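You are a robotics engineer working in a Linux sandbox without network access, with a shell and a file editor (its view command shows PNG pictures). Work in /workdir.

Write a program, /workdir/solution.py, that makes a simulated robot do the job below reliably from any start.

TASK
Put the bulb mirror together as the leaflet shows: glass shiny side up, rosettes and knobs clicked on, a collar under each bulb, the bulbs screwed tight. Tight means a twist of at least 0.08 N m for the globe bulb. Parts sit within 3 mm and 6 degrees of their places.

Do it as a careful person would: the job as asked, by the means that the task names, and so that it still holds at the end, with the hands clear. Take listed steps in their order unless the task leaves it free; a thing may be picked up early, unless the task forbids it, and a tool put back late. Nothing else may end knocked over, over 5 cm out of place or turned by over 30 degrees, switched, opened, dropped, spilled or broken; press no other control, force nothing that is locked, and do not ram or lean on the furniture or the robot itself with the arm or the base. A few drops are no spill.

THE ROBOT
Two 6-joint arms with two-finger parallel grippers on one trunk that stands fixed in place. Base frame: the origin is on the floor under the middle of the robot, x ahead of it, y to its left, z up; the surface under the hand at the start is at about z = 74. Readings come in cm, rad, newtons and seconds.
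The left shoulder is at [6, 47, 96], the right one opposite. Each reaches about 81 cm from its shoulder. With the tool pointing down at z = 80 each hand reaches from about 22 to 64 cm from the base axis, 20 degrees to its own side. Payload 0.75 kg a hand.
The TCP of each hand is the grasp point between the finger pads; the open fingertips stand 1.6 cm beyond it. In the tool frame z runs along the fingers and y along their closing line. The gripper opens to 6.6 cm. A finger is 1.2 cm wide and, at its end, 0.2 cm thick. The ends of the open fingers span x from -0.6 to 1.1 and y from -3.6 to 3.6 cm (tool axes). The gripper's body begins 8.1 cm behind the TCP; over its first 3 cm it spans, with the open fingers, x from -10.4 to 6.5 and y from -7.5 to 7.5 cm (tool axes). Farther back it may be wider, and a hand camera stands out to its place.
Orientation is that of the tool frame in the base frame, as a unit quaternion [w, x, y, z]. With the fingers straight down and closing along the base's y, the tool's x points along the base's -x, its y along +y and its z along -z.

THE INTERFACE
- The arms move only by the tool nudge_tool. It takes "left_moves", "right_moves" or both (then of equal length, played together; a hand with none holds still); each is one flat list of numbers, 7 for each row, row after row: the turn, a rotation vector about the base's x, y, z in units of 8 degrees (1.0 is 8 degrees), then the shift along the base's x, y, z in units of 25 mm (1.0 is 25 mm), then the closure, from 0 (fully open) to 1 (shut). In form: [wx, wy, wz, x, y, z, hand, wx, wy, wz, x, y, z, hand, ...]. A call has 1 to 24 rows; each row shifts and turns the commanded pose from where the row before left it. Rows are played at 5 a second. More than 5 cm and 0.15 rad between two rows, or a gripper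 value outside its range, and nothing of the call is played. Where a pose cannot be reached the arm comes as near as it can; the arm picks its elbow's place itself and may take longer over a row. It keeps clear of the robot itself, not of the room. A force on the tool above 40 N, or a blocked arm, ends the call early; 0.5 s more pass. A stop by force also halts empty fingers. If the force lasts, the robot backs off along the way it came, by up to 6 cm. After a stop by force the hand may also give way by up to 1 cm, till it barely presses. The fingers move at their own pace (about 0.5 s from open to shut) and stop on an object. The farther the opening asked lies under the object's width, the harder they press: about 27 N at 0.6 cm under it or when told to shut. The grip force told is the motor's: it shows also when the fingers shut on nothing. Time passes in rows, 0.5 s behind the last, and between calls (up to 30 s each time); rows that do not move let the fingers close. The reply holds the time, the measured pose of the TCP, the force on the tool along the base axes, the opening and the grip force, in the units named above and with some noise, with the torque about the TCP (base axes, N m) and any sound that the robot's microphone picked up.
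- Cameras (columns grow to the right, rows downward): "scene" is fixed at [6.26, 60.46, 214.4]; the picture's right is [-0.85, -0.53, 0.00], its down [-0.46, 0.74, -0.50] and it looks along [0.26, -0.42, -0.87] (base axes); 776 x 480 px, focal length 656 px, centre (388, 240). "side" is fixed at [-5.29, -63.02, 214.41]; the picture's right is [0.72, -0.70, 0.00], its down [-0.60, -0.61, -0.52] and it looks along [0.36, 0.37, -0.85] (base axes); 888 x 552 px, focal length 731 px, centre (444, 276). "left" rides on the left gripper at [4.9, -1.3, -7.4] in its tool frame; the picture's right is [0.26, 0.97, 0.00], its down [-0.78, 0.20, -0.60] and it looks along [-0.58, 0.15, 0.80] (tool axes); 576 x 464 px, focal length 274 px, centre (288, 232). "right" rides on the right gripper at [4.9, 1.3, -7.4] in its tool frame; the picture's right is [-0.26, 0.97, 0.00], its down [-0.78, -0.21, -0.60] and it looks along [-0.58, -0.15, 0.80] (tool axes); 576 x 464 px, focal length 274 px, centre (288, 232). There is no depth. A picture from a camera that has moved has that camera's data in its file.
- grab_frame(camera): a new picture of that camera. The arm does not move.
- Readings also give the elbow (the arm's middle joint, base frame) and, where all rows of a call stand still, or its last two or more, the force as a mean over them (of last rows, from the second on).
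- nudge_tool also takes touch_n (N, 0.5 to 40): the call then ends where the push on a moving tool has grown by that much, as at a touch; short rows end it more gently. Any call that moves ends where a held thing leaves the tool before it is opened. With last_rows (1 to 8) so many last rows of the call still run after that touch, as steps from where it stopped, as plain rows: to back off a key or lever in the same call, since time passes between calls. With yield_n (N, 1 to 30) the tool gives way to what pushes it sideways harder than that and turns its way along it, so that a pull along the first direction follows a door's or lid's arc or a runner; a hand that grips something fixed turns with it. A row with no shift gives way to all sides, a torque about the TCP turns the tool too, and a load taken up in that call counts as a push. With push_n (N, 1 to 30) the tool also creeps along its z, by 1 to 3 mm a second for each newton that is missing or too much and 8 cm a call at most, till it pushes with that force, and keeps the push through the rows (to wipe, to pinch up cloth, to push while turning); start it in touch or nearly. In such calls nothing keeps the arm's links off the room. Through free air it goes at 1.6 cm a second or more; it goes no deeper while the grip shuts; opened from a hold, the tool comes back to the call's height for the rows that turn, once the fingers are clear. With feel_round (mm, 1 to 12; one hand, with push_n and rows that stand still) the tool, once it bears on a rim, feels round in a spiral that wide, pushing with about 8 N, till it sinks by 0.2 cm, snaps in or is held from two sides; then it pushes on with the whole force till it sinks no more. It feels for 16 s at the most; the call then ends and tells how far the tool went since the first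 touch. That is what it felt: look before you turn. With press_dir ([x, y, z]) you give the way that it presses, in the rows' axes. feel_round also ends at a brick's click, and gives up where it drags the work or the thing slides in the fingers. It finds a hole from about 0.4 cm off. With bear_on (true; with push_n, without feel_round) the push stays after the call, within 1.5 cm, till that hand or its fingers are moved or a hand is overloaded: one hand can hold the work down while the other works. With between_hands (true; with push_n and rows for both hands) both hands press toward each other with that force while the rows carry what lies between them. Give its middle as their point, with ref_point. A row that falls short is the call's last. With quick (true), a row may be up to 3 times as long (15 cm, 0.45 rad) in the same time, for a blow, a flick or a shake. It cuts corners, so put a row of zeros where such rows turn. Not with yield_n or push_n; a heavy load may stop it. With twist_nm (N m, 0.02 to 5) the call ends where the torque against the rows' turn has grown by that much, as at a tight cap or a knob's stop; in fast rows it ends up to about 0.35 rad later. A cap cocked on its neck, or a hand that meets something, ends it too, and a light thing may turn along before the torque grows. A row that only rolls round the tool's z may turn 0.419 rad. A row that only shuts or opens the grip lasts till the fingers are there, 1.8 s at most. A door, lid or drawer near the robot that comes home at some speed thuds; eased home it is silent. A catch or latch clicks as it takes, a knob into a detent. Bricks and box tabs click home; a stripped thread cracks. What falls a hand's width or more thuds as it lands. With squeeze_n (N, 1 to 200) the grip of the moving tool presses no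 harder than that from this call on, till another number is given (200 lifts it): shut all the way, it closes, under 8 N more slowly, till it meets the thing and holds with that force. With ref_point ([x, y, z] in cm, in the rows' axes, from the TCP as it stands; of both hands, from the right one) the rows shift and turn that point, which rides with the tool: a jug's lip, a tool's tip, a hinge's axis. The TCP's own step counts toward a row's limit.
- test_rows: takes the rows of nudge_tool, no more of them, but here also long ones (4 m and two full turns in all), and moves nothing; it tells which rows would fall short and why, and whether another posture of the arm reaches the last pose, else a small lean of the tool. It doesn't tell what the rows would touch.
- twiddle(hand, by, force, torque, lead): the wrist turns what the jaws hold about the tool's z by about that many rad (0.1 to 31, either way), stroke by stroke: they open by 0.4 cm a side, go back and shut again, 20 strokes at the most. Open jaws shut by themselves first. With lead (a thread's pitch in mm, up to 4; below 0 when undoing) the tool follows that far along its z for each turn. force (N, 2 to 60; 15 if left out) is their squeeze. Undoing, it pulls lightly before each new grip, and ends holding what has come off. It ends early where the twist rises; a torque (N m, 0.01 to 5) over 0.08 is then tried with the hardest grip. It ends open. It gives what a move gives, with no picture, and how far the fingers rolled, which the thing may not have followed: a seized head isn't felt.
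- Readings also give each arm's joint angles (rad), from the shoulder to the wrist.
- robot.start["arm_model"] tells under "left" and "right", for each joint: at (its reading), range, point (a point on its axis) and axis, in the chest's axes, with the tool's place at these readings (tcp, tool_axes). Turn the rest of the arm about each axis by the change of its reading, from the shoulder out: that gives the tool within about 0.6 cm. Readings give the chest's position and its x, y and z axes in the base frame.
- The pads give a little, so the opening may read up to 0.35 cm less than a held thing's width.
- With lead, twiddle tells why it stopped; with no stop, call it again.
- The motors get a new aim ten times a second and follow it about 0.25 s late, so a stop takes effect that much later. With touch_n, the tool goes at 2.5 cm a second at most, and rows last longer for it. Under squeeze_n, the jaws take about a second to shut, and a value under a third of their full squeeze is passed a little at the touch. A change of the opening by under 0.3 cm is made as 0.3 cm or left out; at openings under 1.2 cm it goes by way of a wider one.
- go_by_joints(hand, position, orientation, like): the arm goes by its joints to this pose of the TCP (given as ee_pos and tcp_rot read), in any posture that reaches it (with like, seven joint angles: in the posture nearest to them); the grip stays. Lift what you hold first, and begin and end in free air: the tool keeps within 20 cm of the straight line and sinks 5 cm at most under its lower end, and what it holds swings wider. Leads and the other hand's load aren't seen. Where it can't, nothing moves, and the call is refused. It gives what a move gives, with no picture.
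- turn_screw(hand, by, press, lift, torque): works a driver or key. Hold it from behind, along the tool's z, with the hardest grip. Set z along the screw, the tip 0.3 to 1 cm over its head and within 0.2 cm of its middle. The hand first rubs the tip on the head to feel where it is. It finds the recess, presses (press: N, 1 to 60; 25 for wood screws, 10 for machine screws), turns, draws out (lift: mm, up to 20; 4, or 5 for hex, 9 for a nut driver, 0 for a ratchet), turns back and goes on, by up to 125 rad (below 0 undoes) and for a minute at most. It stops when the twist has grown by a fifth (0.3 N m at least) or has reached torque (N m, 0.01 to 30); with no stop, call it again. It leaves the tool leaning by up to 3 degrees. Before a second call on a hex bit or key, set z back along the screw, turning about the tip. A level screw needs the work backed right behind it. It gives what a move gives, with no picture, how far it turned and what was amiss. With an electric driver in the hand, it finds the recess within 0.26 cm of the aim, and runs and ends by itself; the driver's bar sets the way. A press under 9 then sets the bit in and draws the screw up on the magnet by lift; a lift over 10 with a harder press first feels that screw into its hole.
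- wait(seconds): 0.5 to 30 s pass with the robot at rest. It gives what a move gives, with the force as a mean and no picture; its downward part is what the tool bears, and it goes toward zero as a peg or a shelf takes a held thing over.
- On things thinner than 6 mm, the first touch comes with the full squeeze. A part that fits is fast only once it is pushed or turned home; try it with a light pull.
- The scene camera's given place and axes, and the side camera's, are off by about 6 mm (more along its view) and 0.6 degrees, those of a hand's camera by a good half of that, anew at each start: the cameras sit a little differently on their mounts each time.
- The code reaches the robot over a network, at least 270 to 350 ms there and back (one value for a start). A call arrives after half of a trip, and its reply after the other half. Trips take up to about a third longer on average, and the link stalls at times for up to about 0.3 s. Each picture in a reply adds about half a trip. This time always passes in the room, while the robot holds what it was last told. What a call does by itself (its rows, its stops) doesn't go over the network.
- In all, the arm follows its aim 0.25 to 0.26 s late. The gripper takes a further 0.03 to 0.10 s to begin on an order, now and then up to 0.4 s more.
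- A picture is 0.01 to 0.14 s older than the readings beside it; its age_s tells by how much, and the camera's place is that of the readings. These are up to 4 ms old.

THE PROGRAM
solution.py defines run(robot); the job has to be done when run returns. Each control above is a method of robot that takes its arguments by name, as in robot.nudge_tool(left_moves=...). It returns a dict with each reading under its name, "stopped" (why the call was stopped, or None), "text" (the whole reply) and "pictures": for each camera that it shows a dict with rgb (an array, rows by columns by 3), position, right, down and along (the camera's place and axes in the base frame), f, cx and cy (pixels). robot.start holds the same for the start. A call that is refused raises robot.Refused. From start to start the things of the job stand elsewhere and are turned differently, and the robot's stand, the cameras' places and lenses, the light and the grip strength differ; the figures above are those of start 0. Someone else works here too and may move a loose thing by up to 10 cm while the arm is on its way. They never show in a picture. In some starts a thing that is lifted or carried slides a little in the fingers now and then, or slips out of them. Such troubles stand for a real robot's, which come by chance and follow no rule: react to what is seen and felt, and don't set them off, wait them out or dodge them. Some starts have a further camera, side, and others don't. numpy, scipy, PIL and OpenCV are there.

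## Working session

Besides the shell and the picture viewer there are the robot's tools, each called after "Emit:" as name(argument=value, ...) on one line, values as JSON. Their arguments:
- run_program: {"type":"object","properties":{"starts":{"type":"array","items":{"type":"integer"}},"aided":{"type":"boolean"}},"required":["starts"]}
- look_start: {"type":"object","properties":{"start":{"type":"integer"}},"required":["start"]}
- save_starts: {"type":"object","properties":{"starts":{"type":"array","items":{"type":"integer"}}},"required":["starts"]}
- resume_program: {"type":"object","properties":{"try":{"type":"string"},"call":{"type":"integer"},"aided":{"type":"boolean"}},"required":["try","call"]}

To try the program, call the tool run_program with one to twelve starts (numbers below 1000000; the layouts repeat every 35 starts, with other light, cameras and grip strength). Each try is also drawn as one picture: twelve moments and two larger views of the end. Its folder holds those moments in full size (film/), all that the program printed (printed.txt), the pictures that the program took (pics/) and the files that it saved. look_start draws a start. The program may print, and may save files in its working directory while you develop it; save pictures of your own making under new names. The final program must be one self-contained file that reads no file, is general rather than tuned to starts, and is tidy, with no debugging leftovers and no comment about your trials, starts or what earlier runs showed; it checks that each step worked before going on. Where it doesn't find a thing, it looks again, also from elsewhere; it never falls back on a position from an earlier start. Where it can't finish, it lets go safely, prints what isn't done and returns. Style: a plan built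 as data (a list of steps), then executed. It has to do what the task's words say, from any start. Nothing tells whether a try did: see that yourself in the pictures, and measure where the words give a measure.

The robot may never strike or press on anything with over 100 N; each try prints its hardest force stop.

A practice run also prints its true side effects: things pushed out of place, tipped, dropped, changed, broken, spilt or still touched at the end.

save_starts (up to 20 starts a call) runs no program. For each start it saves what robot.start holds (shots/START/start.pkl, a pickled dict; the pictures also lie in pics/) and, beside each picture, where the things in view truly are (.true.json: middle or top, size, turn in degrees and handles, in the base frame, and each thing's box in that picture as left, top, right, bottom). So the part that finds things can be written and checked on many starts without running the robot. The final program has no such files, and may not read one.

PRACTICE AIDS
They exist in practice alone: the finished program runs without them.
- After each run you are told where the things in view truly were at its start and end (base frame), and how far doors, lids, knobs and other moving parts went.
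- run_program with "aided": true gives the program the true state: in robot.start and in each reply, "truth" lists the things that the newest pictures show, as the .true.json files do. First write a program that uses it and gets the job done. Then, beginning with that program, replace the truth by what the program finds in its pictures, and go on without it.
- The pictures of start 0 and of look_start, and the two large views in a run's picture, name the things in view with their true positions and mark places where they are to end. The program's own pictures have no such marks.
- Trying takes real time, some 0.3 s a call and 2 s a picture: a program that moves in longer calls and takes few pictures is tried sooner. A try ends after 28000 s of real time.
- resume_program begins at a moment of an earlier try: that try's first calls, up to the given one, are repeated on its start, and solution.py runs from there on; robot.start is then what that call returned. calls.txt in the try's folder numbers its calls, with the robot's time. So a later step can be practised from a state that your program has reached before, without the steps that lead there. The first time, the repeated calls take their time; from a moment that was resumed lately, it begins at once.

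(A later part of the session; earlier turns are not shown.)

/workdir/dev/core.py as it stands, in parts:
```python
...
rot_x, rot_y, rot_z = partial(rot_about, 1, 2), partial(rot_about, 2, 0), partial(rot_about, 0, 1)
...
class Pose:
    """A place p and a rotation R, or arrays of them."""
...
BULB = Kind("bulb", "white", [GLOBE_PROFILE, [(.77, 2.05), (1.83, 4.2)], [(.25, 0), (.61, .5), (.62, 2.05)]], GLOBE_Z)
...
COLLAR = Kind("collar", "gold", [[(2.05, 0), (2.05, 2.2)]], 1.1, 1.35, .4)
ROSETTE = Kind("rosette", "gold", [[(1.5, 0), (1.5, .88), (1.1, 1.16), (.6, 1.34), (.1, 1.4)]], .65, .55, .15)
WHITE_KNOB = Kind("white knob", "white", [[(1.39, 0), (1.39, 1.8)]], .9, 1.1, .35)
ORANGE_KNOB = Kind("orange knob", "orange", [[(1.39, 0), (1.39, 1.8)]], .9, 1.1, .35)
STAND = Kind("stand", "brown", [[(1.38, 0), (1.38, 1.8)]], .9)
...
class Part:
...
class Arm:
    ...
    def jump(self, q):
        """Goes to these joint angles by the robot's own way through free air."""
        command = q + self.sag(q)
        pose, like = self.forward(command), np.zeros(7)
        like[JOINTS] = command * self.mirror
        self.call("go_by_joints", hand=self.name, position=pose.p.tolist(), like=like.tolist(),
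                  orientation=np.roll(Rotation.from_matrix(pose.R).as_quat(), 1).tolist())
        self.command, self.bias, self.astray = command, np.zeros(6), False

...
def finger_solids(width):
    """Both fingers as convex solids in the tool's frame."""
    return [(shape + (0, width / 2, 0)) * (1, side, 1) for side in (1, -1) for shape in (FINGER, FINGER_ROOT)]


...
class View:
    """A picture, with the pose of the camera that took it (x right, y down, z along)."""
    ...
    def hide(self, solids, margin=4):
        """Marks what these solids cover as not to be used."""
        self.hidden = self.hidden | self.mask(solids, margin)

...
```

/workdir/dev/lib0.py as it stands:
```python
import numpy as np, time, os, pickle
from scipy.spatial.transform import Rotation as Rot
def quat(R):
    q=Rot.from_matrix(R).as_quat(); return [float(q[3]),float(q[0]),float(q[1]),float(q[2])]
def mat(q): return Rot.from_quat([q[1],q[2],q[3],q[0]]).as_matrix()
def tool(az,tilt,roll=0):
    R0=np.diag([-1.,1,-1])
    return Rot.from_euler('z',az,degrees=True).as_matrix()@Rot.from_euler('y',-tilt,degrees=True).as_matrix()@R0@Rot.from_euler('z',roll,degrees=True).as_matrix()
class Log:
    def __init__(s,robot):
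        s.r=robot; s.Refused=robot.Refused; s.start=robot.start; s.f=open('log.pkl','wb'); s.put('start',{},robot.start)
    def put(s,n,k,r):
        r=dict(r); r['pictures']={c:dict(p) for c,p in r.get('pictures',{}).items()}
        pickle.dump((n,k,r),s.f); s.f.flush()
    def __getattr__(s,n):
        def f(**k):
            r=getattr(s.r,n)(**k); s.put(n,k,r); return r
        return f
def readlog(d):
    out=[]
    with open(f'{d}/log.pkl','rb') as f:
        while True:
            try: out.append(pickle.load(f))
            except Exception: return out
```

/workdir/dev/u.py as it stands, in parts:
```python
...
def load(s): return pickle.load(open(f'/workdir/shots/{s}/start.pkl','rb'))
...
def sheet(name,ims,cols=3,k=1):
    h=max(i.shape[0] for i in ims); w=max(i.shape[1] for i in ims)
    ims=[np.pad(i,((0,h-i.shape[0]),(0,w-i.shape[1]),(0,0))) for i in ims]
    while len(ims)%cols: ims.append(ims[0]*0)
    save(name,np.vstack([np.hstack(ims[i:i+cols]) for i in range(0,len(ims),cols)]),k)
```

```bash
cd /workdir/dev; cat src/h_parts.py src/i_glass.py src/j_plan.py
```

```text
# ---------------------------------------------------------------- picking and placing

PECKS = np.array([(0, 0, 0), (0, 0, 0), *ring(.1, 0, count=5)[[0, 2, 4, 1, 3]], *ring(.2, 0, count=7)[[0, 3, 6, 2, 5, 1, 4]]])
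ALL_SLOTS = ROSETTE_SLOTS + COLLAR_SLOTS + BULB_SLOTS + KNOB_SLOTS
TURNS_TO_TIGHT = 3.0


class Fitter(Hands):
    """Takes the loose parts to their slots."""

    def missing(self, kind):
        return sum(slot.kind is kind and slot not in self.table.placed for slot in ALL_SLOTS)

    def fit(self, slot):
        """Brings a part to its slot, by way of other places where one hand cannot do it."""
        table = self.table
        for _ in range(7):
            hop = plan_hop(table, self.arms, [part for part in table.loose if part.kind is slot.kind], slot)
            if hop is None:
                raise Trouble(f"no {slot.kind.name} is within reach")
            if self.pick(hop):
                self.put(hop)
            if slot in table.placed:
                return
        raise Trouble(f"the {slot.kind.name} does not get to its place")

    def recover(self, slot):
        """Frees the hands, then looks again for the kind of part that was being handled."""
        for arm in self.arms:
            if arm.load and arm.width > .8:
                raise Trouble("still holding")
            arm.load = None
            if arm.pose.p[2] < 88:
                arm.grip(min(OPENING, arm.width + 1.2), 200)
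                arm.move(arm.pose.shifted(UP * 5), speed=6)
            arm.grip(OPENING, 200)
        if slot:
            self.search(slot.kind, self.missing(slot.kind))

    def way_in(self, arm, pose, opening, ground):
        """The direction from which the hand comes to a pose: partly along its fingers, where there is room."""
        slanted = unit(UP - pose.R[:, 2])
        costs = efforts(arm, stacked([pose.shifted(slanted * out) for out in (0, 1, 2, 3.5, 5, 7)]), ground, opening)
        return slanted if costs[1:].max() <= costs[0] + 1 else UP

    def pick(self, hop):
        """Takes up a part. If it lies otherwise than was thought, notes that instead and returns False."""
        arm, part, grip, table = hop.arm, hop.part, hop.grip, self.table
        hold = Pose(R=rot_z(hop.spin)) @ grip.pose
        way = self.way_in(arm, part.pose @ hold, grip.opening, table.ground(without=part))
        arm.closure = 1 - grip.opening / OPENING
        self.go(arm, arm.solve((part.pose @ hold).shifted(way * 6.5)))
        seen = self.find_again(self.look(arm), part)
        table.loose[table.loose.index(part)] = seen
        if norm(seen.centre - part.centre) > .7 or angle_between(seen.axis, part.axis) > 12 * DEG:
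            return False
        pose = Pose(seen.pose.p, swing(part.axis, seen.axis) @ part.pose.R) @ hold
        arm.move(pose.shifted(way * 1.5), speed=10)
        arm.move(pose, speed=4)
        arm.aim(TIP, pose(TIP), within=.14, tries=2)
        arm.grip(0, 20 if part.kind.shade != "white" or part.kind is WHITE_KNOB else 15)
        if not -.8 < arm.width - grip.width < .35:
            raise Trouble(f"the fingers did not close on the {part.kind.name}")
        table.loose.remove(seen)
        if part.kind is BULB and abs(part.pose.p[2] - MAT_Z) < .4 and part.axis[2] > .9:
            table.loose.append(Part(STAND, Pose((*seen.pose.p[:2], MAT_Z))))
        arm.load = between_fingers(seen.seen_from(arm.pose.inverse()), grip)
        arm.move(arm.pose.shifted(UP * 3.2), speed=6, loaded=True)
        self.check_load(arm, grip)
        return True

    def find_again(self, view, part):
        """A part as a picture from close by shows it."""
        upright = part.axis[2] > .999
        spread = np.diag(np.array([.3, .3, .1 if upright else .2, *[.02 if upright else .1] * 3]) ** 2)
        seen = fit_part([view], part, spread=spread, wobble=.02, reaches=(.6, .4, .3, .2, .12, .08))
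        if seen.match < .5:
            raise Trouble(f"the {part.kind.name} is no longer where it was")
        return part_at(part.kind, seen.centre) if upright else seen

    def check_load(self, arm, grip):
        """Sees how the part really sits in the fingers."""
        if arm.width < grip.width - 1:
            raise Trouble(f"the {arm.load.kind.name} has slipped out")
        view = copy.copy(self.look(arm))
        view.hidden = np.zeros_like(view.hidden)
        seen = fit_load(view, arm.load, grip)
        if seen.match < .45:
            raise Trouble(f"the {seen.kind.name} cannot be made out in the fingers")
        arm.load = seen

    def put(self, hop):
        """Sets the held part down at a site, and into its slot if it has one."""
        arm, site, grip, table = hop.arm, hop.site, hop.grip, self.table
        slot, kind = site.slot, arm.load.kind
        poses = site.pose @ spun(arm.load.pose.inverse())
        costs = efforts(arm, poses, table.ground(), grip.opening)
        if not np.isfinite(costs.min()):
            raise Trouble(f"the {kind.name} cannot be set down as it is held")
        pose = poses[costs.argmin()]
        clear = slot.top - slot.home if slot else 0

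        def over(height):
            goal = slot.pose(self.eyes.frame) if slot else site.pose
            R = swing(pose.R @ arm.load.axis, goal.R[:, 2]) @ pose.R
            return pose_with(arm.load.pose.p, goal.p + UP * (clear + height), R)

        self.go(arm, arm.solve(over(2.6)))
        self.check_load(arm, grip)
        arm.move(over(.9), speed=6)
        if slot:
            self.check_load(arm, grip)
            arm.move(over(.4), speed=3)
            self.set_in(arm, slot)
        else:
            arm.move(over(-.15), speed=3, loaded=True)
        part = arm.load.seen_from(arm.pose)
        self.let_go(arm, grip.opening)
        if slot is hop.goal:
            table.placed[slot] = slot.home
        else:
            table.loose.append(Part(kind, slot.pose(self.eyes.frame)) if slot else table.at_rest(part))

    def set_in(self, arm, slot):
        """Tries for the hole or the pin till the part sinks, then takes it home."""
        point, place = arm.load.pose.p, slot.pose(self.eyes.frame).p * (1, 1, 0)
        self.eyes.doubt_frame(.03)
        arm.heard = ""
        for peck in PECKS:
            arm.aim(point, place + peck + UP * (slot.top + .3))
            arm.creep(point, place + peck + UP * (slot.top - .9), speed=2.5, loaded=True)
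            if arm.pose(point)[2] < slot.top - .35:
                break
            arm.creep(point, place + peck + UP * (slot.top + .45), loaded=True)
        else:
            raise Trouble(f"the {slot.kind.name} does not go into its place")
        arm.creep(point, place + UP * (slot.home - .35), loaded=True)
        snaps = slot.kind not in (COLLAR, BULB)
        for _ in range(5 if snaps else 1):
            if arm.heard if snaps else arm.pose(point)[2] < slot.home + .2:
                break
            arm.lean_on(point, -UP * 4)
        if not arm.heard and arm.pose(point)[2] > slot.home + (.2 if snaps else .8 if slot.kind is COLLAR else .4):
            raise Trouble(f"the {slot.kind.name} does not go home")

    def let_go(self, arm, opening):
        arm.relax()
        arm.grip(opening, 200)
        part, arm.load = arm.load and arm.load.seen_from(arm.pose), None
        way = self.way_in(arm, arm.pose, opening, self.table.ground(without=part))
        arm.move(arm.pose.shifted(way * 5), speed=8)

    def tighten(self, slot):
        """Turns a bulb clockwise, stroke by stroke, till the fingers slip on it."""
        table = self.table
        strokes = plan_strokes(table, self.arms, slot)
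        if strokes is None:
            raise Trouble("no hand can turn the bulb")
        arm, grip, spins = strokes
        turned, twists = 0.0, []

        def at(spin):
            z = max(TIGHT_Z, slot.home - THREAD_PITCH * turned / (2 * np.pi))
            return Pose(self.eyes.frame((*slot.at, z)), rot_z(spin)) @ grip.pose

        arm.closure = 1 - grip.opening / OPENING
        self.go(arm, arm.solve(at(spins[-1]).shifted(UP * 5.5)))
        self.look(arm)
        arm.move(at(spins[-1]), speed=7)
        while turned < (TURNS_TO_TIGHT + 1.2) * 2 * np.pi:
            arm.aim(GLOBE_PAD, at(spins[-1])(GLOBE_PAD), within=.17, tries=1)
            arm.grip(0, 10)
            if arm.width < grip.width - 1:
                raise Trouble("the bulb is not in its socket")
            turned += spins[-1] - spins[0]
            arm.move(*map(at, spins[-2::-1]), speed=25, loaded=True)
            twists.append(arm.twist)
            arm.grip(grip.opening, 200)
            if len(twists) > 2 and min(twists[-2:]) > np.median(twists[:-2]) + .11:
                break
            arm.move(*map(at, spins[1:]), speed=25)
        self.eyes.doubt_frame(.1)
        table.placed[slot] = TIGHT_Z
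        self.let_go(arm, grip.opening)


def between_fingers(part, grip):
    """A part in the tool's frame, as the closed fingers centre and align it."""
    axis = part.axis if part.kind is BULB and grip.width > 2 else part.axis * (1, 0, 1)
    return part_at(part.kind, part.centre * (1, 0, 1), axis)


def fit_load(view, load, grip):
    """How a picture of the hand's own camera shows a part in its fingers."""
    free = .15 if load.kind is BULB and grip.width > 2 else .03
    spread = np.kron(np.eye(2), view.tool.R) * np.array([.25, .04, .25, free, .15, free])
    best = Part(load.kind, load.pose)
    for turn, slide in ((0, 0), (.4, 0), (-.4, 0), (0, .5), (.8, 0), (-.8, 0), (.4, .5), (-.4, .5)):
        guess = part_at(load.kind, load.centre + UP * slide, rot_y(turn) @ load.axis).seen_from(view.tool)
        seen = fit_part([view], guess, spread=spread @ spread.T, wobble=.01, reaches=(.45, .3, .2, .12, .08, .06))
        if seen.match > best.match + .03:
            best = seen.seen_from(view.tool.inverse())
        if best.match > .72:
            break
    return best


# ---------------------------------------------------------------- the glass

GLASS_PITCH, GLASS_BITE, GLASS_OPENING = 45 * DEG, 1.6, 3.2
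GLASS_PLAY = .14


def edge_grip(hinge, swung, roll, tilt, opening=None, back=0.0):
    """The tool's pose on the near edge of the glass, which is tilted up about its far edge at hinge.

    The fingers point down at GLASS_PITCH, one under the edge and one on top, so that they lever the glass up as they shut.
    """
    gap = GLASS_PITCH - tilt
    if opening is None:
        opening = (GLASS_THICK + (GLASS_BITE * np.cos(swung) + .5 * abs(np.sin(swung))) * np.sin(gap)) / np.cos(gap)
    R = rot_y(GLASS_PITCH) @ tool_axes(swung, np.pi / 2, roll)
    edge = rot_y(tilt) @ (-2 * GLASS_HALF, 0, 0) - (back, 0, 0)
    return hinge @ pose_with(TIP - (0, 0, GLASS_BITE), edge + rot_y(GLASS_PITCH)[:, 2] * opening / 2, R)


def raising_poses(glass, swung, roll):
    """From above the near edge, under it, and up till the glass hangs free."""
    grip = partial(edge_grip, glass @ Pose((GLASS_HALF, 0, -GLASS_THICK / 2)), swung, roll)
    before = grip(0, GLASS_OPENING, back=2.2)
    tilting = [grip(tilt) for tilt in np.linspace(0, GLASS_PITCH, 12)]
    return [before.shifted(UP * 7), before, grip(0, GLASS_OPENING, back=.1), *tilting, tilting[-1].shifted(UP * 5.5)]


def lowering_poses(frame, swung, roll):
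    """The far edge comes down short of the far walls and slides up to them while the glass is lowered."""
    def grip(tilt, opening=None):
        short = np.interp(tilt / DEG, (12, 25, 45), (-.1, .25, .8))
        return edge_grip(frame @ Pose((GLASS_U + GLASS_HALF + GLASS_PLAY - short, 0, SEAT_Z)), swung, roll, tilt, opening)
    tilting = [grip(tilt) for tilt in np.linspace(GLASS_PITCH, 4 * DEG, 12)]
    return [tilting[0].shifted(UP * 3.7), *tilting, grip(4 * DEG, GLASS_OPENING)]


def chain(arm, poses, q):
    """Joint angles along straight ways through these poses, or None."""
    path = [q]
    for start, end in zip(poses, poses[1:]):
        piece = arm.line(start, end, path[-1])
        if piece is None:
            return None
        path += piece


def plan_glass(arm, table):
    """How far the hand is swung and rolled on the glass, and its postures before raising and before lowering it."""
    ground = Ground(table.floor, [solid for part in table.loose for solid in part.solids]
                    + [table.eyes.frame(solid) for solid in FRAME_SOLIDS])
    best = (np.inf, None)
    for swung, roll in itertools.product(np.arange(-40, 11, 10) * DEG, (np.pi / 2, -np.pi / 2)):
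        stages = raising_poses(table.glass, swung, roll), lowering_poses(table.eyes.frame, swung, roll)
        crowded = crowding(stacked(stages[0][1:3]), ground, GLASS_OPENING).max() + 2 * (swung / (30 * DEG)) ** 2
        for paths in itertools.product(*([chain(arm, poses, q) for q in arm.postures(poses[0])] for poses in stages)):
            if all(path is not None for path in paths):
                path = np.vstack(paths)
                cost = crowded + abs(np.diff(path, axis=0)).sum() + 5 * max(0, .3 - abs(path[:, 4]).min())
                best = min(best, (cost, (swung, roll, paths[0][0], paths[1][0])), key=lambda entry: entry[0])
    return best[1]


class Assembler(Fitter):
    """Adds the handling of the glass."""

    def lay_glass(self):
        arm, table = self.left, self.table
        views = self.look_round(LEFT_LOOKS[2:4])
        pose, share = fit_glass(views, [table.glass], (.3, .3, .05, .003, .003, .02)) if table.glass else (None, 0)
        if share < .5:
            raise Trouble("the glass is not where it was")
        table.glass = pose
        plan = plan_glass(arm, table)
        if plan is None:
            raise Trouble("the glass is out of reach")
        swung, roll, over_rack, over_frame = plan
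        self.park(self.right)
        arm.grip(GLASS_OPENING, 200)
        arm.jump(over_rack)
        pose, share = fit_glass([self.look(arm)], [table.glass], (.2, .2, .03, .002, .002, .01))
        if share < .35:
            raise Trouble("the glass is not where it was")
        self.raise_glass(arm, raising_poses(table.glass, swung, roll))
        arm.sweep(over_frame, speed=12)
        self.lower_glass(arm, lowering_poses(self.eyes.frame, swung, roll))

    def raise_glass(self, arm, poses):
        arm.move(poses[1], speed=8)
        arm.move(poses[2], speed=3)
        arm.closure = 1
        arm.move(poses[3], speed=1, squeeze_n=12)
        arm.grip(0, 12)
        arm.move(*poses[4:-1], speed=5, loaded=True)
        arm.grip(0, 200)
        if not .1 < arm.width < .9:
            raise Trouble("the fingers did not catch the glass")
        arm.move(poses[-1], speed=5)
        self.table.glass = None

    def lower_glass(self, arm, poses):
        frame = self.eyes.frame
        arm.move(poses[0], poses[1].shifted(UP * 1.6), speed=4)
        arm.aim(TIP, poses[1](TIP) + UP * 1.2, within=.08)
        arm.move(poses[1], speed=2, loaded=True)
        arm.grip(0, 6)
        arm.move(*poses[2:-1], speed=5, loaded=True)
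        arm.closure = 1 - GLASS_OPENING / OPENING
        arm.move(poses[-1], speed=1.5, squeeze_n=200)
        self.table.glass = frame @ GLASS_HOME
        self.eyes.doubt_frame(.15)
        low = arm.pose.shifted(UP * (PLATE_Z + .2 - arm.pose(finger_points(arm.width))[:, 2].min()))
        arm.move(low, speed=2)
        arm.move(low.shifted(-frame.R[:, 0] * 2.5), speed=2)
        arm.move(arm.pose.shifted(UP * 12), speed=12)
        arm.jump(arm.solve(Pose(PARK, tool_axes(0))))

    def seat_glass(self):
        """Looks whether the glass lies down between its walls, and pushes in any edge that does not."""
        for _ in range(5):
            views = self.look_round(FRAME_LOOKS)
            home = self.eyes.frame @ GLASS_HOME
            guesses = [home.shifted((x, y, z)) for x, y, z in ((0, 0, 0), (.4, 0, .2), (-.4, 0, .2), (0, .4, .2), (0, -.4, .2))]
            self.table.glass, share = fit_glass(views, guesses, (.4, .4, .25, .02, .02, .03))
            if share < .45:
                raise Trouble("the glass is not on the frame")
            corners = (home.inverse() @ self.table.glass)(np.array(CORNERS) @ np.eye(2, 3) * GLASS_HALF)
            if corners[:, 2].max() < .2 and abs(corners[:, :2]).max() < GLASS_HALF + .3:
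                self.table.glass = home
                return
            corner, axis = np.unravel_index(abs(corners[:, :2]).argmax(), (4, 2))
            outward = np.eye(3)[axis] * CORNERS[corner][axis]
            beside = np.eye(3)[1 - axis] * corners[corner, 1 - axis] * .45
            self.push_edge(home(outward * GLASS_HALF + beside), home.R @ outward, abs(corners[corner, axis]) - GLASS_HALF)
        raise Trouble("the glass does not settle into its seats")

    def push_edge(self, edge, outward, excess):
        """With the shut fingers, pushes the edge of the glass in to where it belongs."""
        R = tool_axes(*np.meshgrid(SPINS, np.arange(0, 41, 5) * DEG)).reshape(-1, 3, 3)
        shape = finger_points(0)[:, None] * (1, 1, 1) + np.zeros((1, 1, 3))
        poses = pose_with(TIP, edge * (1, 1, 0) + UP * (PLATE_Z + .7), R)
        points = poses(shape[:, 0])
        reach = np.where(points[..., 2] < WALL_Z + .7, (edge - points) @ outward, -np.inf).max(1)
        ends = poses.shifted((reach - .2)[:, None] * outward)
        starts = ends.shifted(outward * (excess + 1.0))
        costs = np.array([efforts(arm, starts, self.table.ground(), 0) + 3 * reach for arm in self.arms])
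        which, best = np.unravel_index(costs.argmin(), costs.shape)
        arm = self.arms[which]
        arm.closure = 1
        self.go(arm, arm.solve(starts[best].shifted(UP * 4)))
        arm.move(starts[best], speed=4)
        arm.move(ends[best], speed=1.5, loaded=True)
        arm.aim(TIP, ends[best](TIP), within=.12, tries=1)
        self.eyes.doubt_frame(.1)
        arm.move(starts[best], starts[best].shifted(UP * 4), speed=5)
        arm.grip(OPENING)


# ---------------------------------------------------------------- the plan

@dataclass
class Step:
    name: str
    action: object
    slot: Slot = None


def build_plan():
    """The leaflet's steps in order; far places come first, so that the hands never reach over a bulb."""
    def steps(verb, action, slots):
        return [Step(f"{verb} the {slot.kind.name} at {slot.at}", action, slot) for slot in slots]

    plan = [Step("calibrate the cameras", Assembler.calibrate_cameras), Step("find the frame", Assembler.calibrate_arms),
            Step("map the table", Assembler.map_table), Step("lay the glass", Assembler.lay_glass),
            Step("seat the glass", Assembler.seat_glass)]
    plan += steps("click on", Assembler.fit, ROSETTE_SLOTS) + steps("slip on", Assembler.fit, COLLAR_SLOTS)
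    for slot in BULB_SLOTS:
        plan += steps("set in", Assembler.fit, [slot]) + steps("screw tight", Assembler.tighten, [slot])
    return plan + steps("click on", Assembler.fit, KNOB_SLOTS)


def carry_out(job, step, tries=4):
    """Does one step, sorting things out and trying again after a trouble; tells whether it is done."""
    for attempt in range(tries):
        try:
            if attempt:
                job.recover(step.slot)
            step.action(job, *[step.slot] * bool(step.slot))
            return True
        except (Trouble, job.robot.Refused) as trouble:
            print(f"{step.name}: {trouble}")
    return False


def run(robot):
    job, plan = Assembler(robot), build_plan()
    left = list(itertools.dropwhile(partial(carry_out, job), plan))
    print("Not done: " + "; ".join(step.name for step in left) if left else "The mirror is put together.")
```

```bash
cd /workdir/dev; cat h0.py build.py u.py vv.py
```

```text
# development harness: logging, checkpoints
import os, traceback, json
START=int(os.getcwd().split('start')[-1].split('_')[0]) if 'start' in os.getcwd() else -1
CFG=json.load(open('/workdir/dev/cfg.json'))
KINDS={k.name:k for k in (BULB,COLLAR,ROSETTE,WHITE_KNOB,ORANGE_KNOB,STAND)}
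pp=lambda P: None if P is None else (P.p,P.R)
up=lambda t: None if t is None else Pose(*t)
def state_of(job):
    T=job.table
    return dict(state=job.eyes.state.copy(),spread=job.eyes.spread.copy(),floor=None if T.floor is None else T.floor.astype(np.float32),loose=[(p.kind.name,pp(p.pose),p.match) for p in T.loose],
      placed={ALL_SLOTS.index(s):z for s,z in T.placed.items()},glass=pp(T.glass),rack=pp(T.rack),arms=[(a.command,a.bias,a.closure,a.astray,a.joints,a.width,a.load and (a.load.kind.name,pp(a.load.pose))) for a in job.arms])
def restore(job,S):
    T=job.table; job.eyes.state=S['state']; job.eyes.spread=S['spread']; T.floor=S['floor']; T.loose=[Part(KINDS[n],up(p),m) for n,p,m in S['loose']]
    T.placed={ALL_SLOTS[i]:z for i,z in S['placed'].items()}; T.glass=up(S['glass']); T.rack=up(S['rack'])
    for a,(c,b,cl,ast,q,w,l) in zip(job.arms,S['arms']):
        a.command,a.bias,a.closure,a.astray,a.joints,a.width=c,b,cl,ast,q,w; a.errors=job.eyes.state[job.eyes.slots[a.name]]; a.load=l and Part(KINDS[l[0]],up(l[1]))
class Rec:
    def __init__(s,robot,start=None,n=0):
        s.r=robot; s.Refused=robot.Refused; s.start=start or robot.start; s.n=n; s.t=0; s.f=open('log.pkl','wb'); s.truth=None
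        pickle.dump({k:({c:dict(p) for c,p in v.items()} if k=='pictures' else v) for k,v in s.start.items()},open('start.pkl','wb'))
    def __getattr__(s,n):
        def f(**k):
            r=getattr(s.r,n)(**k); s.n+=1; s.t=r.get('t',s.t); s.truth=r.get('truth',s.truth); s.last=r
            pickle.dump((s.n,n,k,{a:b for a,b in r.items() if a!='pictures'}),s.f); s.f.flush()
            if r.get('heard') or 'out of reach' in r['text']: print('    !!',s.n,r.get('heard',''),[l[:110] for l in r['text'].split('\n') if 'out of reach' in l] or '')
            return r
        return f
def hook(cls,name,after=None,before=None):
    old=getattr(cls,name) if cls else globals()[name]
    def new(*a,**k):
        if before: before(*a,**k)
        r=old(*a,**k)
        if after: after(r,*a,**k)
        return r
    setattr(cls,name,new) if cls else globals().__setitem__(name,new)
G={}
def P(*a,**k): print(*a,**k); sys.stdout.flush()
def lean_in(held): return np.arctan2(-held.axis[0],-held.axis[2])/DEG
def near_truth(part):
    T=[t for t in (G['rb'].truth or []) if part.kind.name in t['name'] and 'frame' not in t['name'] and (part.kind is not BULB or 'globe' in t['name'])]
    c=part.pose((0,0,part.kind.height/2)); F=[t for t in (G['rb'].truth or []) if 'frame' in t['name']]
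    if not T or not F: return ''
    c=c-[*(G['job'].eyes.frame.p[:2]-F[0]['centre'][:2]),0]; t=min(T,key=lambda t:norm(t['centre']-c))
    return ' truth%s t%d'%(np.round((c-t['centre'])*10).astype(int),t['tilt']) if norm(c-t['centre'])<3 else ''
def saw(v,eyes,arm,*a):
    j=G['job']; S=state_of(j); S['floor']=None; S['spread']=S['spread'].astype(np.float32)
    pickle.dump(dict(n=G['rb'].n,tag=G.get('tag'),arm=arm.name,jpg=cv2.imencode('.png',v.rgb)[1],f=v.f,centre=v.centre,pose=pp(v.pose),tool=pp(v.tool),reg=v.registered,S=S,truth=G['rb'].truth),G['vf']); G['vf'].flush()
    G['regs']=G.get('regs','')+'-+'[v.registered]
def install():
    hook(Eyes,'look',saw)
    hook(None,'plan_hop',lambda h,*a: P('  hop',h and '%s %s %s lean %.0f open %.1f -> %s cost %.1f'%(h.arm.name,h.part.centre,h.part.axis if h.part.axis[2]<.999 else '',np.arctan2(-h.grip.pose.R[2,0],-h.grip.pose.R[2,2])/DEG,h.grip.opening,'goal' if h.site.slot is h.goal else h.site.pose.p,h.cost),'@%d'%G['rb'].n))
    hook(None,'plan_strokes',lambda h,*a: P('  strokes',h and (h[0].name,round(np.arctan2(-h[1].pose.R[2,0],-h[1].pose.R[2,2])/DEG),h[2][[0,-1]]/DEG)))
    hook(None,'plan_glass',lambda h,*a: P('  glassplan',h))
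    hook(None,'fit_glass',lambda r,*a: P('  glass',(G['job'].eyes.frame.inverse()@r[0]).p,turn_of((G['job'].eyes.frame.inverse()@r[0]).R)/DEG,'%.2f'%r[1],[(t['centre'],t['yaw'],t['tilt']) for t in (G['rb'].truth or []) if 'glass' in t['name'] or 'frame' in t['name']] or ''))
    hook(Fitter,'find_again',lambda r,j,v,p: P('   again',(r.centre-p.centre)*10,'%.0f'%(angle_between(r.axis,p.axis)/DEG),near_truth(r)))
    hook(None,'fit_load',lambda r,v,l,g: P('   load %.2f'%r.match,r.centre,'lean %.0f y %.0f'%(lean_in(r),np.arcsin(r.axis[1])/DEG),'reg' if v.registered else '',near_truth(r.seen_from(v.tool))))
    def crept(r,a,pt,T,**k):
        if G.get('in'): G['in'].append('%s%s'%('v' if k.get('loaded') else '',np.round((a.pose(pt)-T)*10,1)))
    hook(Arm,'creep',crept)
    def inned(r,j,a,slot): P('   in',*G.pop('in')[1:][-7:],'z %.2f'%(a.pose(a.load.pose.p)[2]-slot.home),G['rb'].last[a.name+'_ft_force'])
    hook(Fitter,'set_in',inned,lambda *a: G.update({'in':['']}))
    hook(Hands,'map_table',lambda r,j: P('  found',{k:[round(p.match,2) for p in j.table.loose if p.kind.name==k] for k in KINDS}))
    hook(Hands,'search',lambda r,j,k,n: P('  search',k.name,n,[(p.centre,round(p.axis[2],2),round(p.match,2)) for p in j.table.loose if p.kind is k]))
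    def gripped(r,a,w,sq=None):
        if G.get('tag','').startswith('screw') and w>1: P(' %.2f'%G.get('tw',0),end='')
    hook(Arm,'grip',gripped,lambda a,*x: G.update(tw=a.twist))
def run(robot):
    C=CFG.get(str(START),CFG.get('*',{})); first=0
    if 'resume' in C:
        d='/workdir/runs/'+C['resume'][0]; first=C['resume'][1]; n,S=pickle.load(open(f'{d}/cp{first}.pkl','rb')); rb=Rec(robot,pickle.load(open(d+'/start.pkl','rb')),n)
        job=Assembler(rb); restore(job,S)
    else: rb=Rec(robot); job=Assembler(rb)
    G.update(rb=rb,job=job,vf=open('looks.pkl','wb')); install(); plan=build_plan()
    for i,step in enumerate(plan):
        if i<first or i in C.get('skip',[]): continue
        if i>C.get('last',99): break
        pickle.dump((rb.n,state_of(job)),open(f'cp{i}.pkl','wb')); G['tag']=step.name; G['regs']=''; t0=time.process_time()
        P(f'#{i} call {rb.n} t {rb.t:.0f} {step.name}')
        try: ok=carry_out(job,step,C.get('tries',4))
        except Exception: traceback.print_exc(file=sys.stdout); ok=False
        P('  regs',G['regs'],'cpu %.0f'%(time.process_time()-t0),'' if ok else 'FAILED')
        if not ok and not C.get('goon'): break
    pickle.dump((rb.n,state_of(job)),open(f'cp{i if i>C.get("last",99) else i+1}.pkl','wb'))
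    P('end call',rb.n,'t',rb.t); rb.grab_frame(camera='scene')
import sys,glob
parts=sorted(glob.glob('/workdir/dev/src/*.py'))
src=''.join(open(p).read() for p in parts)
open('/workdir/dev/core.py','w').write(src)
if len(sys.argv)>1 and sys.argv[1]!='final':
    src+="\n\nimport sys; sys.path.insert(0,'/workdir/dev')\nfrom lib0 import Log\nimport pickle, time\nnp.set_printoptions(precision=2,suppress=True,linewidth=170)\n"+''.join(open(f'/workdir/dev/{a}.py').read() for a in sys.argv[1:])
if len(sys.argv)>1: open('/workdir/solution.py','w').write(src)
import pickle, json, numpy as np, cv2, glob
def load(s): return pickle.load(open(f'/workdir/shots/{s}/start.pkl','rb'))
def truth(s):
    out=[]
    for f in sorted(glob.glob(f'/workdir/shots/{s}/pics/*.true.json')):
        for t in json.load(open(f))['things']:
            if not any(o['name']==t['name'] and o['centre']==t['centre'] for o in out): out.append(t)
    return out
def save(name,rgb,k=1):
    if k!=1: rgb=cv2.resize(rgb,None,fx=k,fy=k,interpolation=cv2.INTER_CUBIC)
    cv2.imwrite('/workdir/v/'+name+'.png',rgb[:,:,::-1])
def proj(p,X):
    d=np.asarray(X,float)-p['position']; z=d@p['along']
    return np.stack([p['cx']+p['f']*(d@p['right'])/z,p['cy']+p['f']*(d@p['down'])/z],-1)
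def ortho(p,z,x0,x1,y0,y1,s):
    xs=np.arange(x1,x0,-1/s); ys=np.arange(y1,y0,-1/s)
    X=np.stack([*np.meshgrid(xs,ys,indexing='ij'),np.full((len(xs),len(ys)),z)],-1)
    uv=proj(p,X).astype(np.float32)
    return cv2.remap(p['rgb'],uv[...,0]-.5,uv[...,1]-.5,cv2.INTER_CUBIC)
from lib0 import *
def last(): return sorted(glob.glob('/workdir/runs/*'))[-1]
def pics(d,cam=None):
    return [(i,c,p) for i,(n,k,r) in enumerate(readlog(d)) if i for c,p in r['pictures'].items() if cam in (None,c)]
def sheet(name,ims,cols=3,k=1):
    h=max(i.shape[0] for i in ims); w=max(i.shape[1] for i in ims)
    ims=[np.pad(i,((0,h-i.shape[0]),(0,w-i.shape[1]),(0,0))) for i in ims]
    while len(ims)%cols: ims.append(ims[0]*0)
    save(name,np.vstack([np.hstack(ims[i:i+cols]) for i in range(0,len(ims),cols)]),k)
from u import *
from core import *
np.set_printoptions(precision=2,suppress=True,linewidth=170)
def views(run):
    out=[]
    for tag,name,rgb,f,c,p,R,tp,tR,fr,reg,w,others in pickle.load(open(f'/workdir/runs/{run}/views.pkl','rb')):
        v=View(dict(rgb=rgb,f=f,cx=c[0]+.5,cy=c[1]+.5,position=p,right=R[:,0],down=R[:,1],along=R[:,2]))
        v.tool=Pose(tp,tR); v.frame=Pose((fr[0],fr[1],0),rot_z(fr[2])); v.tag=tag; v.arm=name; v.registered=reg; v.opening=w; v.others=others
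        out.append(v)
    return out
def crop(v,at,half,lines=(),size=400,gain=1,pts=()):
    c,d=v.project(np.asarray(at,float)); h=half*v.f/d; k=size/(2*h)
    M=np.array([[k,0,size/2-k*c[0]],[0,k,size/2-k*c[1]]])
    im=cv2.warpAffine(v.rgb,M,(size,size),flags=cv2.INTER_CUBIC)
    if gain!=1: im=(255*(im/255.)**(1/gain)).astype(np.uint8)
    for L in lines:
        p=v.project(L)[0]*k+M[:,2]
        cv2.polylines(im,[(p*8).round().astype(np.int32)],True,(0,255,0),1,cv2.LINE_AA,3)
    for P in pts:
        for p in v.project(np.reshape(P,(-1,3)))[0]*k+M[:,2]: cv2.circle(im,tuple((p*8).round().astype(int)),8,(255,0,0),-1,cv2.LINE_AA,3)
    return im
def tri(pairs):
    A=np.zeros((3,3)); b=np.zeros(3)
    for v,px in pairs:
        r=v.ray(px); M=np.eye(3)-np.outer(r,r); A+=M; b+=M@v.pose.p
    return np.linalg.solve(A,b)
```

View /workdir/start0/pics/000_scene.png

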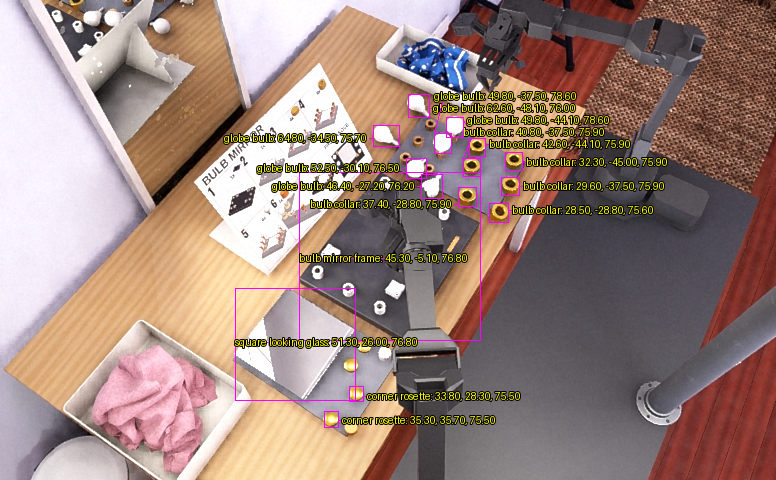

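```bash
cd /workdir; python3 dev/build.py h0; wc solution.py; ls runs | tail -5; df -h /workdir | tail -1
```

```text
  2159  12944 107964 solution.py
015_start426
015_start461
016_start391
016_start426
016_start461
/dev/vda        252G  3.5G   78G   5% /
```

Emit:
run_program(starts=[35,36], aided=true)

```text
start 35: the program ran to its end; ended at 198 s after 100 calls; force stops 0; side effects: none; picture: runs/017_start35/film.png
truly, at the start (base frame, cm): bulb mirror frame middle [45.3, -5.1, 76.8], turned -90.0 degrees; square looking glass middle [51.3, 26.0, 76.8], turned -91.0 degrees; bulb collar middle [37.4, -28.8, 75.9], turned -65.0 degrees; bulb collar middle [40.8, -37.5, 75.9], turned -90.0 degrees; bulb collar middle [42.6, -44.1, 75.9], turned -21.0 degrees; bulb collar middle [28.5, -28.8, 75.6], turned 130.0 degrees; bulb collar middle [29.6, -37.5, 75.9], turned 6.0 degrees; bulb collar middle [32.3, -45.0, 75.9], turned 160.0 degrees; globe bulb middle [52.6, -30.1, 76.5], turned -165.0 degrees; globe bulb middle [64.8, -34.4, 75.7], turned -179.0 degrees; globe bulb middle [62.7, -48.1, 76.0], turned 160.0 degrees; globe bulb middle [46.4, -27.2, 76.2], turned -97.0 degrees; globe bulb middle [49.8, -37.5, 78.6], turned -90.0 degrees; globe bulb middle [49.8, -44.1, 78.6], turned -90.0 degrees; corner rosette middle [35.3, 35.7, 75.5], turned -165.0 degrees; corner rosette middle [33.7, 28.3, 75.5], turned -169.0 degrees
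truly, at the end (base frame, cm): bulb mirror frame middle [45.3, -5.1, 76.8], turned -90.0 degrees; square looking glass middle [47.6, -5.4, 78.8], turned -88.0 degrees; bulb collar middle [37.4, -28.8, 75.9], turned -65.0 degrees; bulb collar middle [40.8, -37.5, 75.9], turned -90.0 degrees; bulb collar middle [42.6, -44.1, 75.9], turned -21.0 degrees; bulb collar middle [28.5, -28.8, 75.6], turned 130.0 degrees; bulb collar middle [29.6, -37.5, 75.9], turned 6.0 degrees; bulb collar middle [32.3, -45.0, 75.9], turned 160.0 degrees; globe bulb middle [52.6, -30.1, 76.5], turned -165.0 degrees; globe bulb middle [64.8, -34.4, 75.7], turned -179.0 degrees; globe bulb middle [62.7, -48.1, 76.0], turned 160.0 degrees; globe bulb middle [46.4, -27.2, 76.2], turned -97.0 degrees; globe bulb middle [49.8, -37.5, 78.6], turned -90.0 degrees; globe bulb middle [49.8, -44.1, 78.6], turned -90.0 degrees; corner rosette middle [35.3, 35.7, 75.5], turned -165.0 degrees; corner rosette middle [33.7, 28.3, 75.5], turned -169.0 degrees
#0 call 0 t 0 calibrate the cameras
  regs  cpu 3 
#1 call 10 t 12 find the frame
  regs ++++++++++++ cpu 2 
#2 call 37 t 54 map the table
  glass [ 5.96 31.1  76.83] [ 0.25 -0.06 -1.16] 0.87 [([45.3, -5.1, 76.8], -90.0, 0), ([51.3, 26.0, 76.8], -91.0, 0)]
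  found {'bulb': [0.88, 0.88, 0.88, 0.83, 0.83, 0.79], 'collar': [0.95, 0.92, 0.88, 0.87, 0.85, 0.75], 'rosette': [0.97, 0.96, 0.95, 0.95, 0.77], 'white knob': [0.86], 'orange knob': [], 'stand': [0.91, 0.85, 0.84, 0.77, 0.53, 0.35]}
  regs -+++--+-+---+ cpu 5 
#3 call 65 t 114 lay the glass
  glass [ 5.96 31.09 76.83] [ 0.25 -0.05 -1.14] 0.95 [([45.3, -5.1, 76.8], -90.0, 0), ([51.3, 26.0, 76.8], -91.0, 0)]
  glassplan (np.float64(0.0), -1.5707963267948966, array([-0.78,  0.22,  2.34, -1.47, -0.51, -0.73]), array([-1.15,  0.86,  0.74, -2.38, -1.25,  0.24]))
  glass [ 6.04 31.11 76.8 ] [ 0.25  0.04 -0.97] 0.68 [([45.3, -5.1, 76.8], -90.0, 0), ([51.3, 26.0, 76.8], -91.0, 0)]
  regs ++- cpu 1 
#4 call 94 t 189 seat the glass
seat the glass: row 2 steps farther than a row can; nothing moved
  regs ++ cpu 0 FAILED
end call 98 t 196.6

start 36: the program ran to its end; ended at 186 s after 97 calls; force stops 0; side effects: none; picture: runs/017_start36/film.png
truly, at the start (base frame, cm): bulb mirror frame middle [43.0, -4.7, 76.8], turned -89.0 degrees; square looking glass middle [50.5, 26.3, 76.8], turned -90.0 degrees; bulb collar middle [40.8, -30.9, 75.9], turned -90.0 degrees; bulb collar middle [42.3, -38.3, 75.9], turned 90.0 degrees; bulb collar middle [37.9, -45.6, 75.9], turned -157.0 degrees; bulb collar middle [33.8, -30.9, 75.9], turned -90.0 degrees; bulb collar middle [33.8, -37.5, 75.9], turned -90.0 degrees; bulb collar middle [29.1, -44.8, 75.8], turned 43.0 degrees; globe bulb middle [67.2, -32.0, 75.7], turned -107.0 degrees; globe bulb middle [58.5, -40.1, 77.2], turned -54.0 degrees; globe bulb middle [58.0, -51.6, 75.7], turned -134.0 degrees; globe bulb middle [49.8, -30.9, 78.6], turned -90.0 degrees; globe bulb middle [49.8, -37.5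, 78.6], turned -90.0 degrees; globe bulb middle [54.0, -51.5, 75.7], turned -163.0 degrees; corner rosette middle [35.9, 35.7, 75.5], turned -66.0 degrees; corner rosette middle [37.4, 28.9, 75.5], turned -90.0 degrees
truly, at the end (base frame, cm): bulb mirror frame middle [43.0, -4.7, 76.8], turned -89.0 degrees; square looking glass middle [45.7, -5.5, 78.8], turned -89.0 degrees; bulb collar middle [40.8, -30.9, 75.9], turned -90.0 degrees; bulb collar middle [42.3, -38.3, 75.9], turned 90.0 degrees; bulb collar middle [37.9, -45.6, 75.9], turned -157.0 degrees; bulb collar middle [33.8, -30.9, 75.9], turned -90.0 degrees; bulb collar middle [33.8, -37.5, 75.9], turned -90.0 degrees; bulb collar middle [29.1, -44.8, 75.8], turned 43.0 degrees; globe bulb middle [67.2, -32.0, 75.7], turned -107.0 degrees; globe bulb middle [58.5, -40.1, 77.2], turned -54.0 degrees; globe bulb middle [58.0, -51.6, 75.7], turned -134.0 degrees; globe bulb middle [49.8, -30.9, 78.6], turned -90.0 degrees; globe bulb middle [49.8, -37.5, 78.6], turned -90.0 degrees; globe bulb middle [54.0, -51.5, 75.7], turned -163.0 degrees; corner rosette middle [35.9, 35.7, 75.5], turned -66.0 degrees; corner rosette middle [37.4, 29.0, 75.5], turned -90.0 degrees
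#0 call 0 t 0 calibrate the cameras
  regs  cpu 3 
#1 call 10 t 12 find the frame
  regs ++++++++++++ cpu 2 
#2 call 37 t 52 map the table
  glass [ 7.93 30.9  76.8 ] [ 0.12 -0.04 -0.96] 0.90 [([43.0, -4.7, 76.8], -89.0, 0), ([50.5, 26.3, 76.8], -90.0, 0)]
  found {'bulb': [0.93, 0.9, 0.9, 0.86, 0.82, 0.6], 'collar': [0.94, 0.94, 0.91, 0.9, 0.9, 0.85], 'rosette': [0.98, 0.96, 0.96, 0.93], 'white knob': [0.8], 'orange knob': [0.75], 'stand': [0.91, 0.69, 0.58, 0.55]}
  regs ++++--+-+---+ cpu 5 
#3 call 65 t 111 lay the glass
  glass [ 7.93 30.86 76.8 ] [ 0.17 -0.06 -0.93] 0.97 [([43.0, -4.7, 76.8], -89.0, 0), ([50.5, 26.3, 76.8], -90.0, 0)]
  glassplan (np.float64(0.0), -1.5707963267948966, array([-0.78,  0.2 ,  2.38, -1.57, -0.56, -0.74]), array([-1.17,  0.79,  0.88, -2.43, -1.27,  0.16]))
  glass [ 8.06 30.78 76.74] [ 0.14  0.15 -0.47] 0.81 [([43.0, -4.7, 76.8], -89.0, 0), ([50.5, 26.3, 76.8], -90.0, 0)]
  regs ++- cpu 1 
#4 call 91 t 177 seat the glass
seat the glass: row 2 steps farther than a row can; nothing moved
  regs ++ cpu 1 FAILED
end call 95 t 184.3
```

View /workdir/runs/017_start35/film.png

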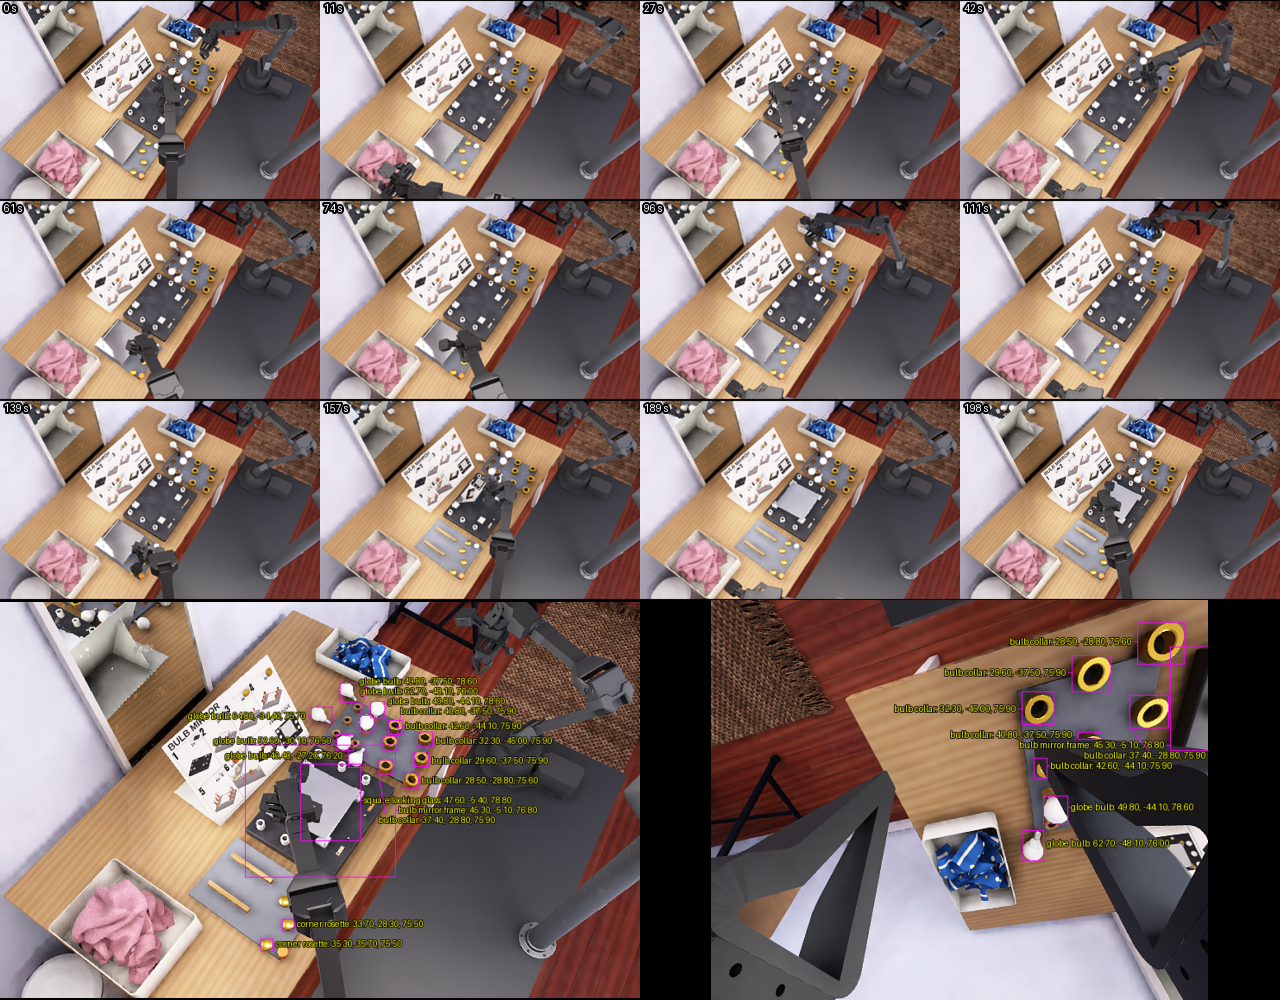

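```bash
cd /workdir/dev; cat > w.py <<'EOF'
# helpers for harness runs
from vv import *
import core, sys, os
KINDS={k.name:k for k in (BULB,COLLAR,ROSETTE,WHITE_KNOB,ORANGE_KNOB,STAND)}
def rdir(r):
    if os.path.isdir('/workdir/runs/'+r): return '/workdir/runs/'+r
    a,b=r.split('_'); return f'/workdir/runs/{int(a):03d}_start{b}'
def stream(p):
    out=[]
    with open(p,'rb') as f:
        while True:
            try: out.append(pickle.load(f))
            except Exception: return out
def looks(r):
    out=[]
    for L in stream(rdir(r)+'/looks.pkl'):
        p,R=L['pose']; c=L['centre']
        v=View(dict(rgb=cv2.imdecode(L['jpg'],1),f=L['f'],cx=c[0]+.5,cy=c[1]+.5,position=p,right=R[:,0],down=R[:,1],along=R[:,2]))
        S=L['S']; v.tool=Pose(*L['tool']); fr=S['state']; v.frame=Pose((fr[0],fr[1],0),rot_z(fr[2])); v.tag=L['tag']; v.arm=L['arm']; v.registered=L['reg']; v.n=L['n']; v.S=S; v.truth=L['truth']
        A=S['arms'][L['arm']=='right']; v.opening=A[5]; v.load=A[6] and Part(KINDS[A[6][0]],Pose(*A[6][1]))
        v.hide([v.tool(s) for s in finger_solids(v.opening)]); out.append(v)
    return out
def log(r): return stream(rdir(r)+'/log.pkl')
def label(v):
    im=v.rgb.copy(); cv2.putText(im,'%d %s %s'%(v.n,v.arm[0],'+' if v.registered else '-'),(5,22),0,.7,(255,0,0),2); return im
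def calls(r,a,b):
    for n,name,k,rep in log(r):
        if a<=n<=b:
            arms=[x for x in ('left','right') if x+'_moves' in k or k.get('hand')==x]
            s=''
            for x in arms:
                s+=' %s n%d %s w%.2f F%s M%s'%(x[0],len(k.get(x+'_moves',[]))//7,np.array(rep[x+'_ee_pos']),rep[x+'_width'],np.round(rep[x+'_ft_force']),np.array(rep[x+'_moment']))
            print(n,name[:5],'%.1f'%rep['t'],s,{a:b for a,b in k.items() if 'moves' not in a and a not in('position','like','orientation','hand')} or '',rep.get('heard',''),rep['stopped'] or '')
def lsheet(r,ns,cols=3,k=.75,name='a'):
    sheet(name,[label(v) for v in looks(r) if v.n in ns],cols,k)
EOF
python3 -c "
from w import *
V=looks('17_35'); print([(v.n,v.arm[0],v.registered) for v in V])
sheet('a',[label(v) for v in V[-2:]]+[label(v) for v in V[12:14]],2,1)
"
```

```text
[(13, 'l', True), (15, 'l', True), (17, 'l', True), (19, 'l', True), (21, 'l', True), (23, 'l', True), (26, 'r', True), (28, 'r', True), (30, 'r', True), (32, 'r', True), (34, 'r', True), (36, 'r', True), (39, 'l', False), (41, 'l', True), (43, 'l', True), (45, 'l', True), (47, 'l', False), (50, 'r', False), (52, 'r', True), (54, 'r', False), (56, 'r', True), (58, 'r', False), (60, 'r', False), (62, 'r', False), (65, 'r', True), (68, 'l', True), (70, 'l', True), (73, 'l', False), (96, 'l', True), (98, 'l', True)]
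```

```bash
cd /workdir/dev; python3 -c "
from w import *
lsheet('17_35',[73,96,98],3,.9)
calls('17_36',70,92)
"; ls /workdir/runs/017_start36/film
```

```text
00_0s.png
01_11s.png
02_30s.png
03_42s.png
04_55s.png
05_77s.png
06_92s.png
07_119s.png
08_134s.png
09_152s.png
10_184s.png
11_186s.pngTraceback (most recent call last):
  File "<string>", line 4, in <module>
    calls('17_36',70,92)
    ~~~~~^^^^^^^^^^^^^^^
  File "/workdir/dev/w.py", line 33, in calls
    print(n,name[:5],'%.1f'%rep['t'],s,{a:b for a,b in k.items() if 'moves' not in a and a not in('position','like','orientation','hand')} or '',rep.get('heard',''),rep['stopped'] or '')
                            ~~~^^^^^
KeyError: 't'
```

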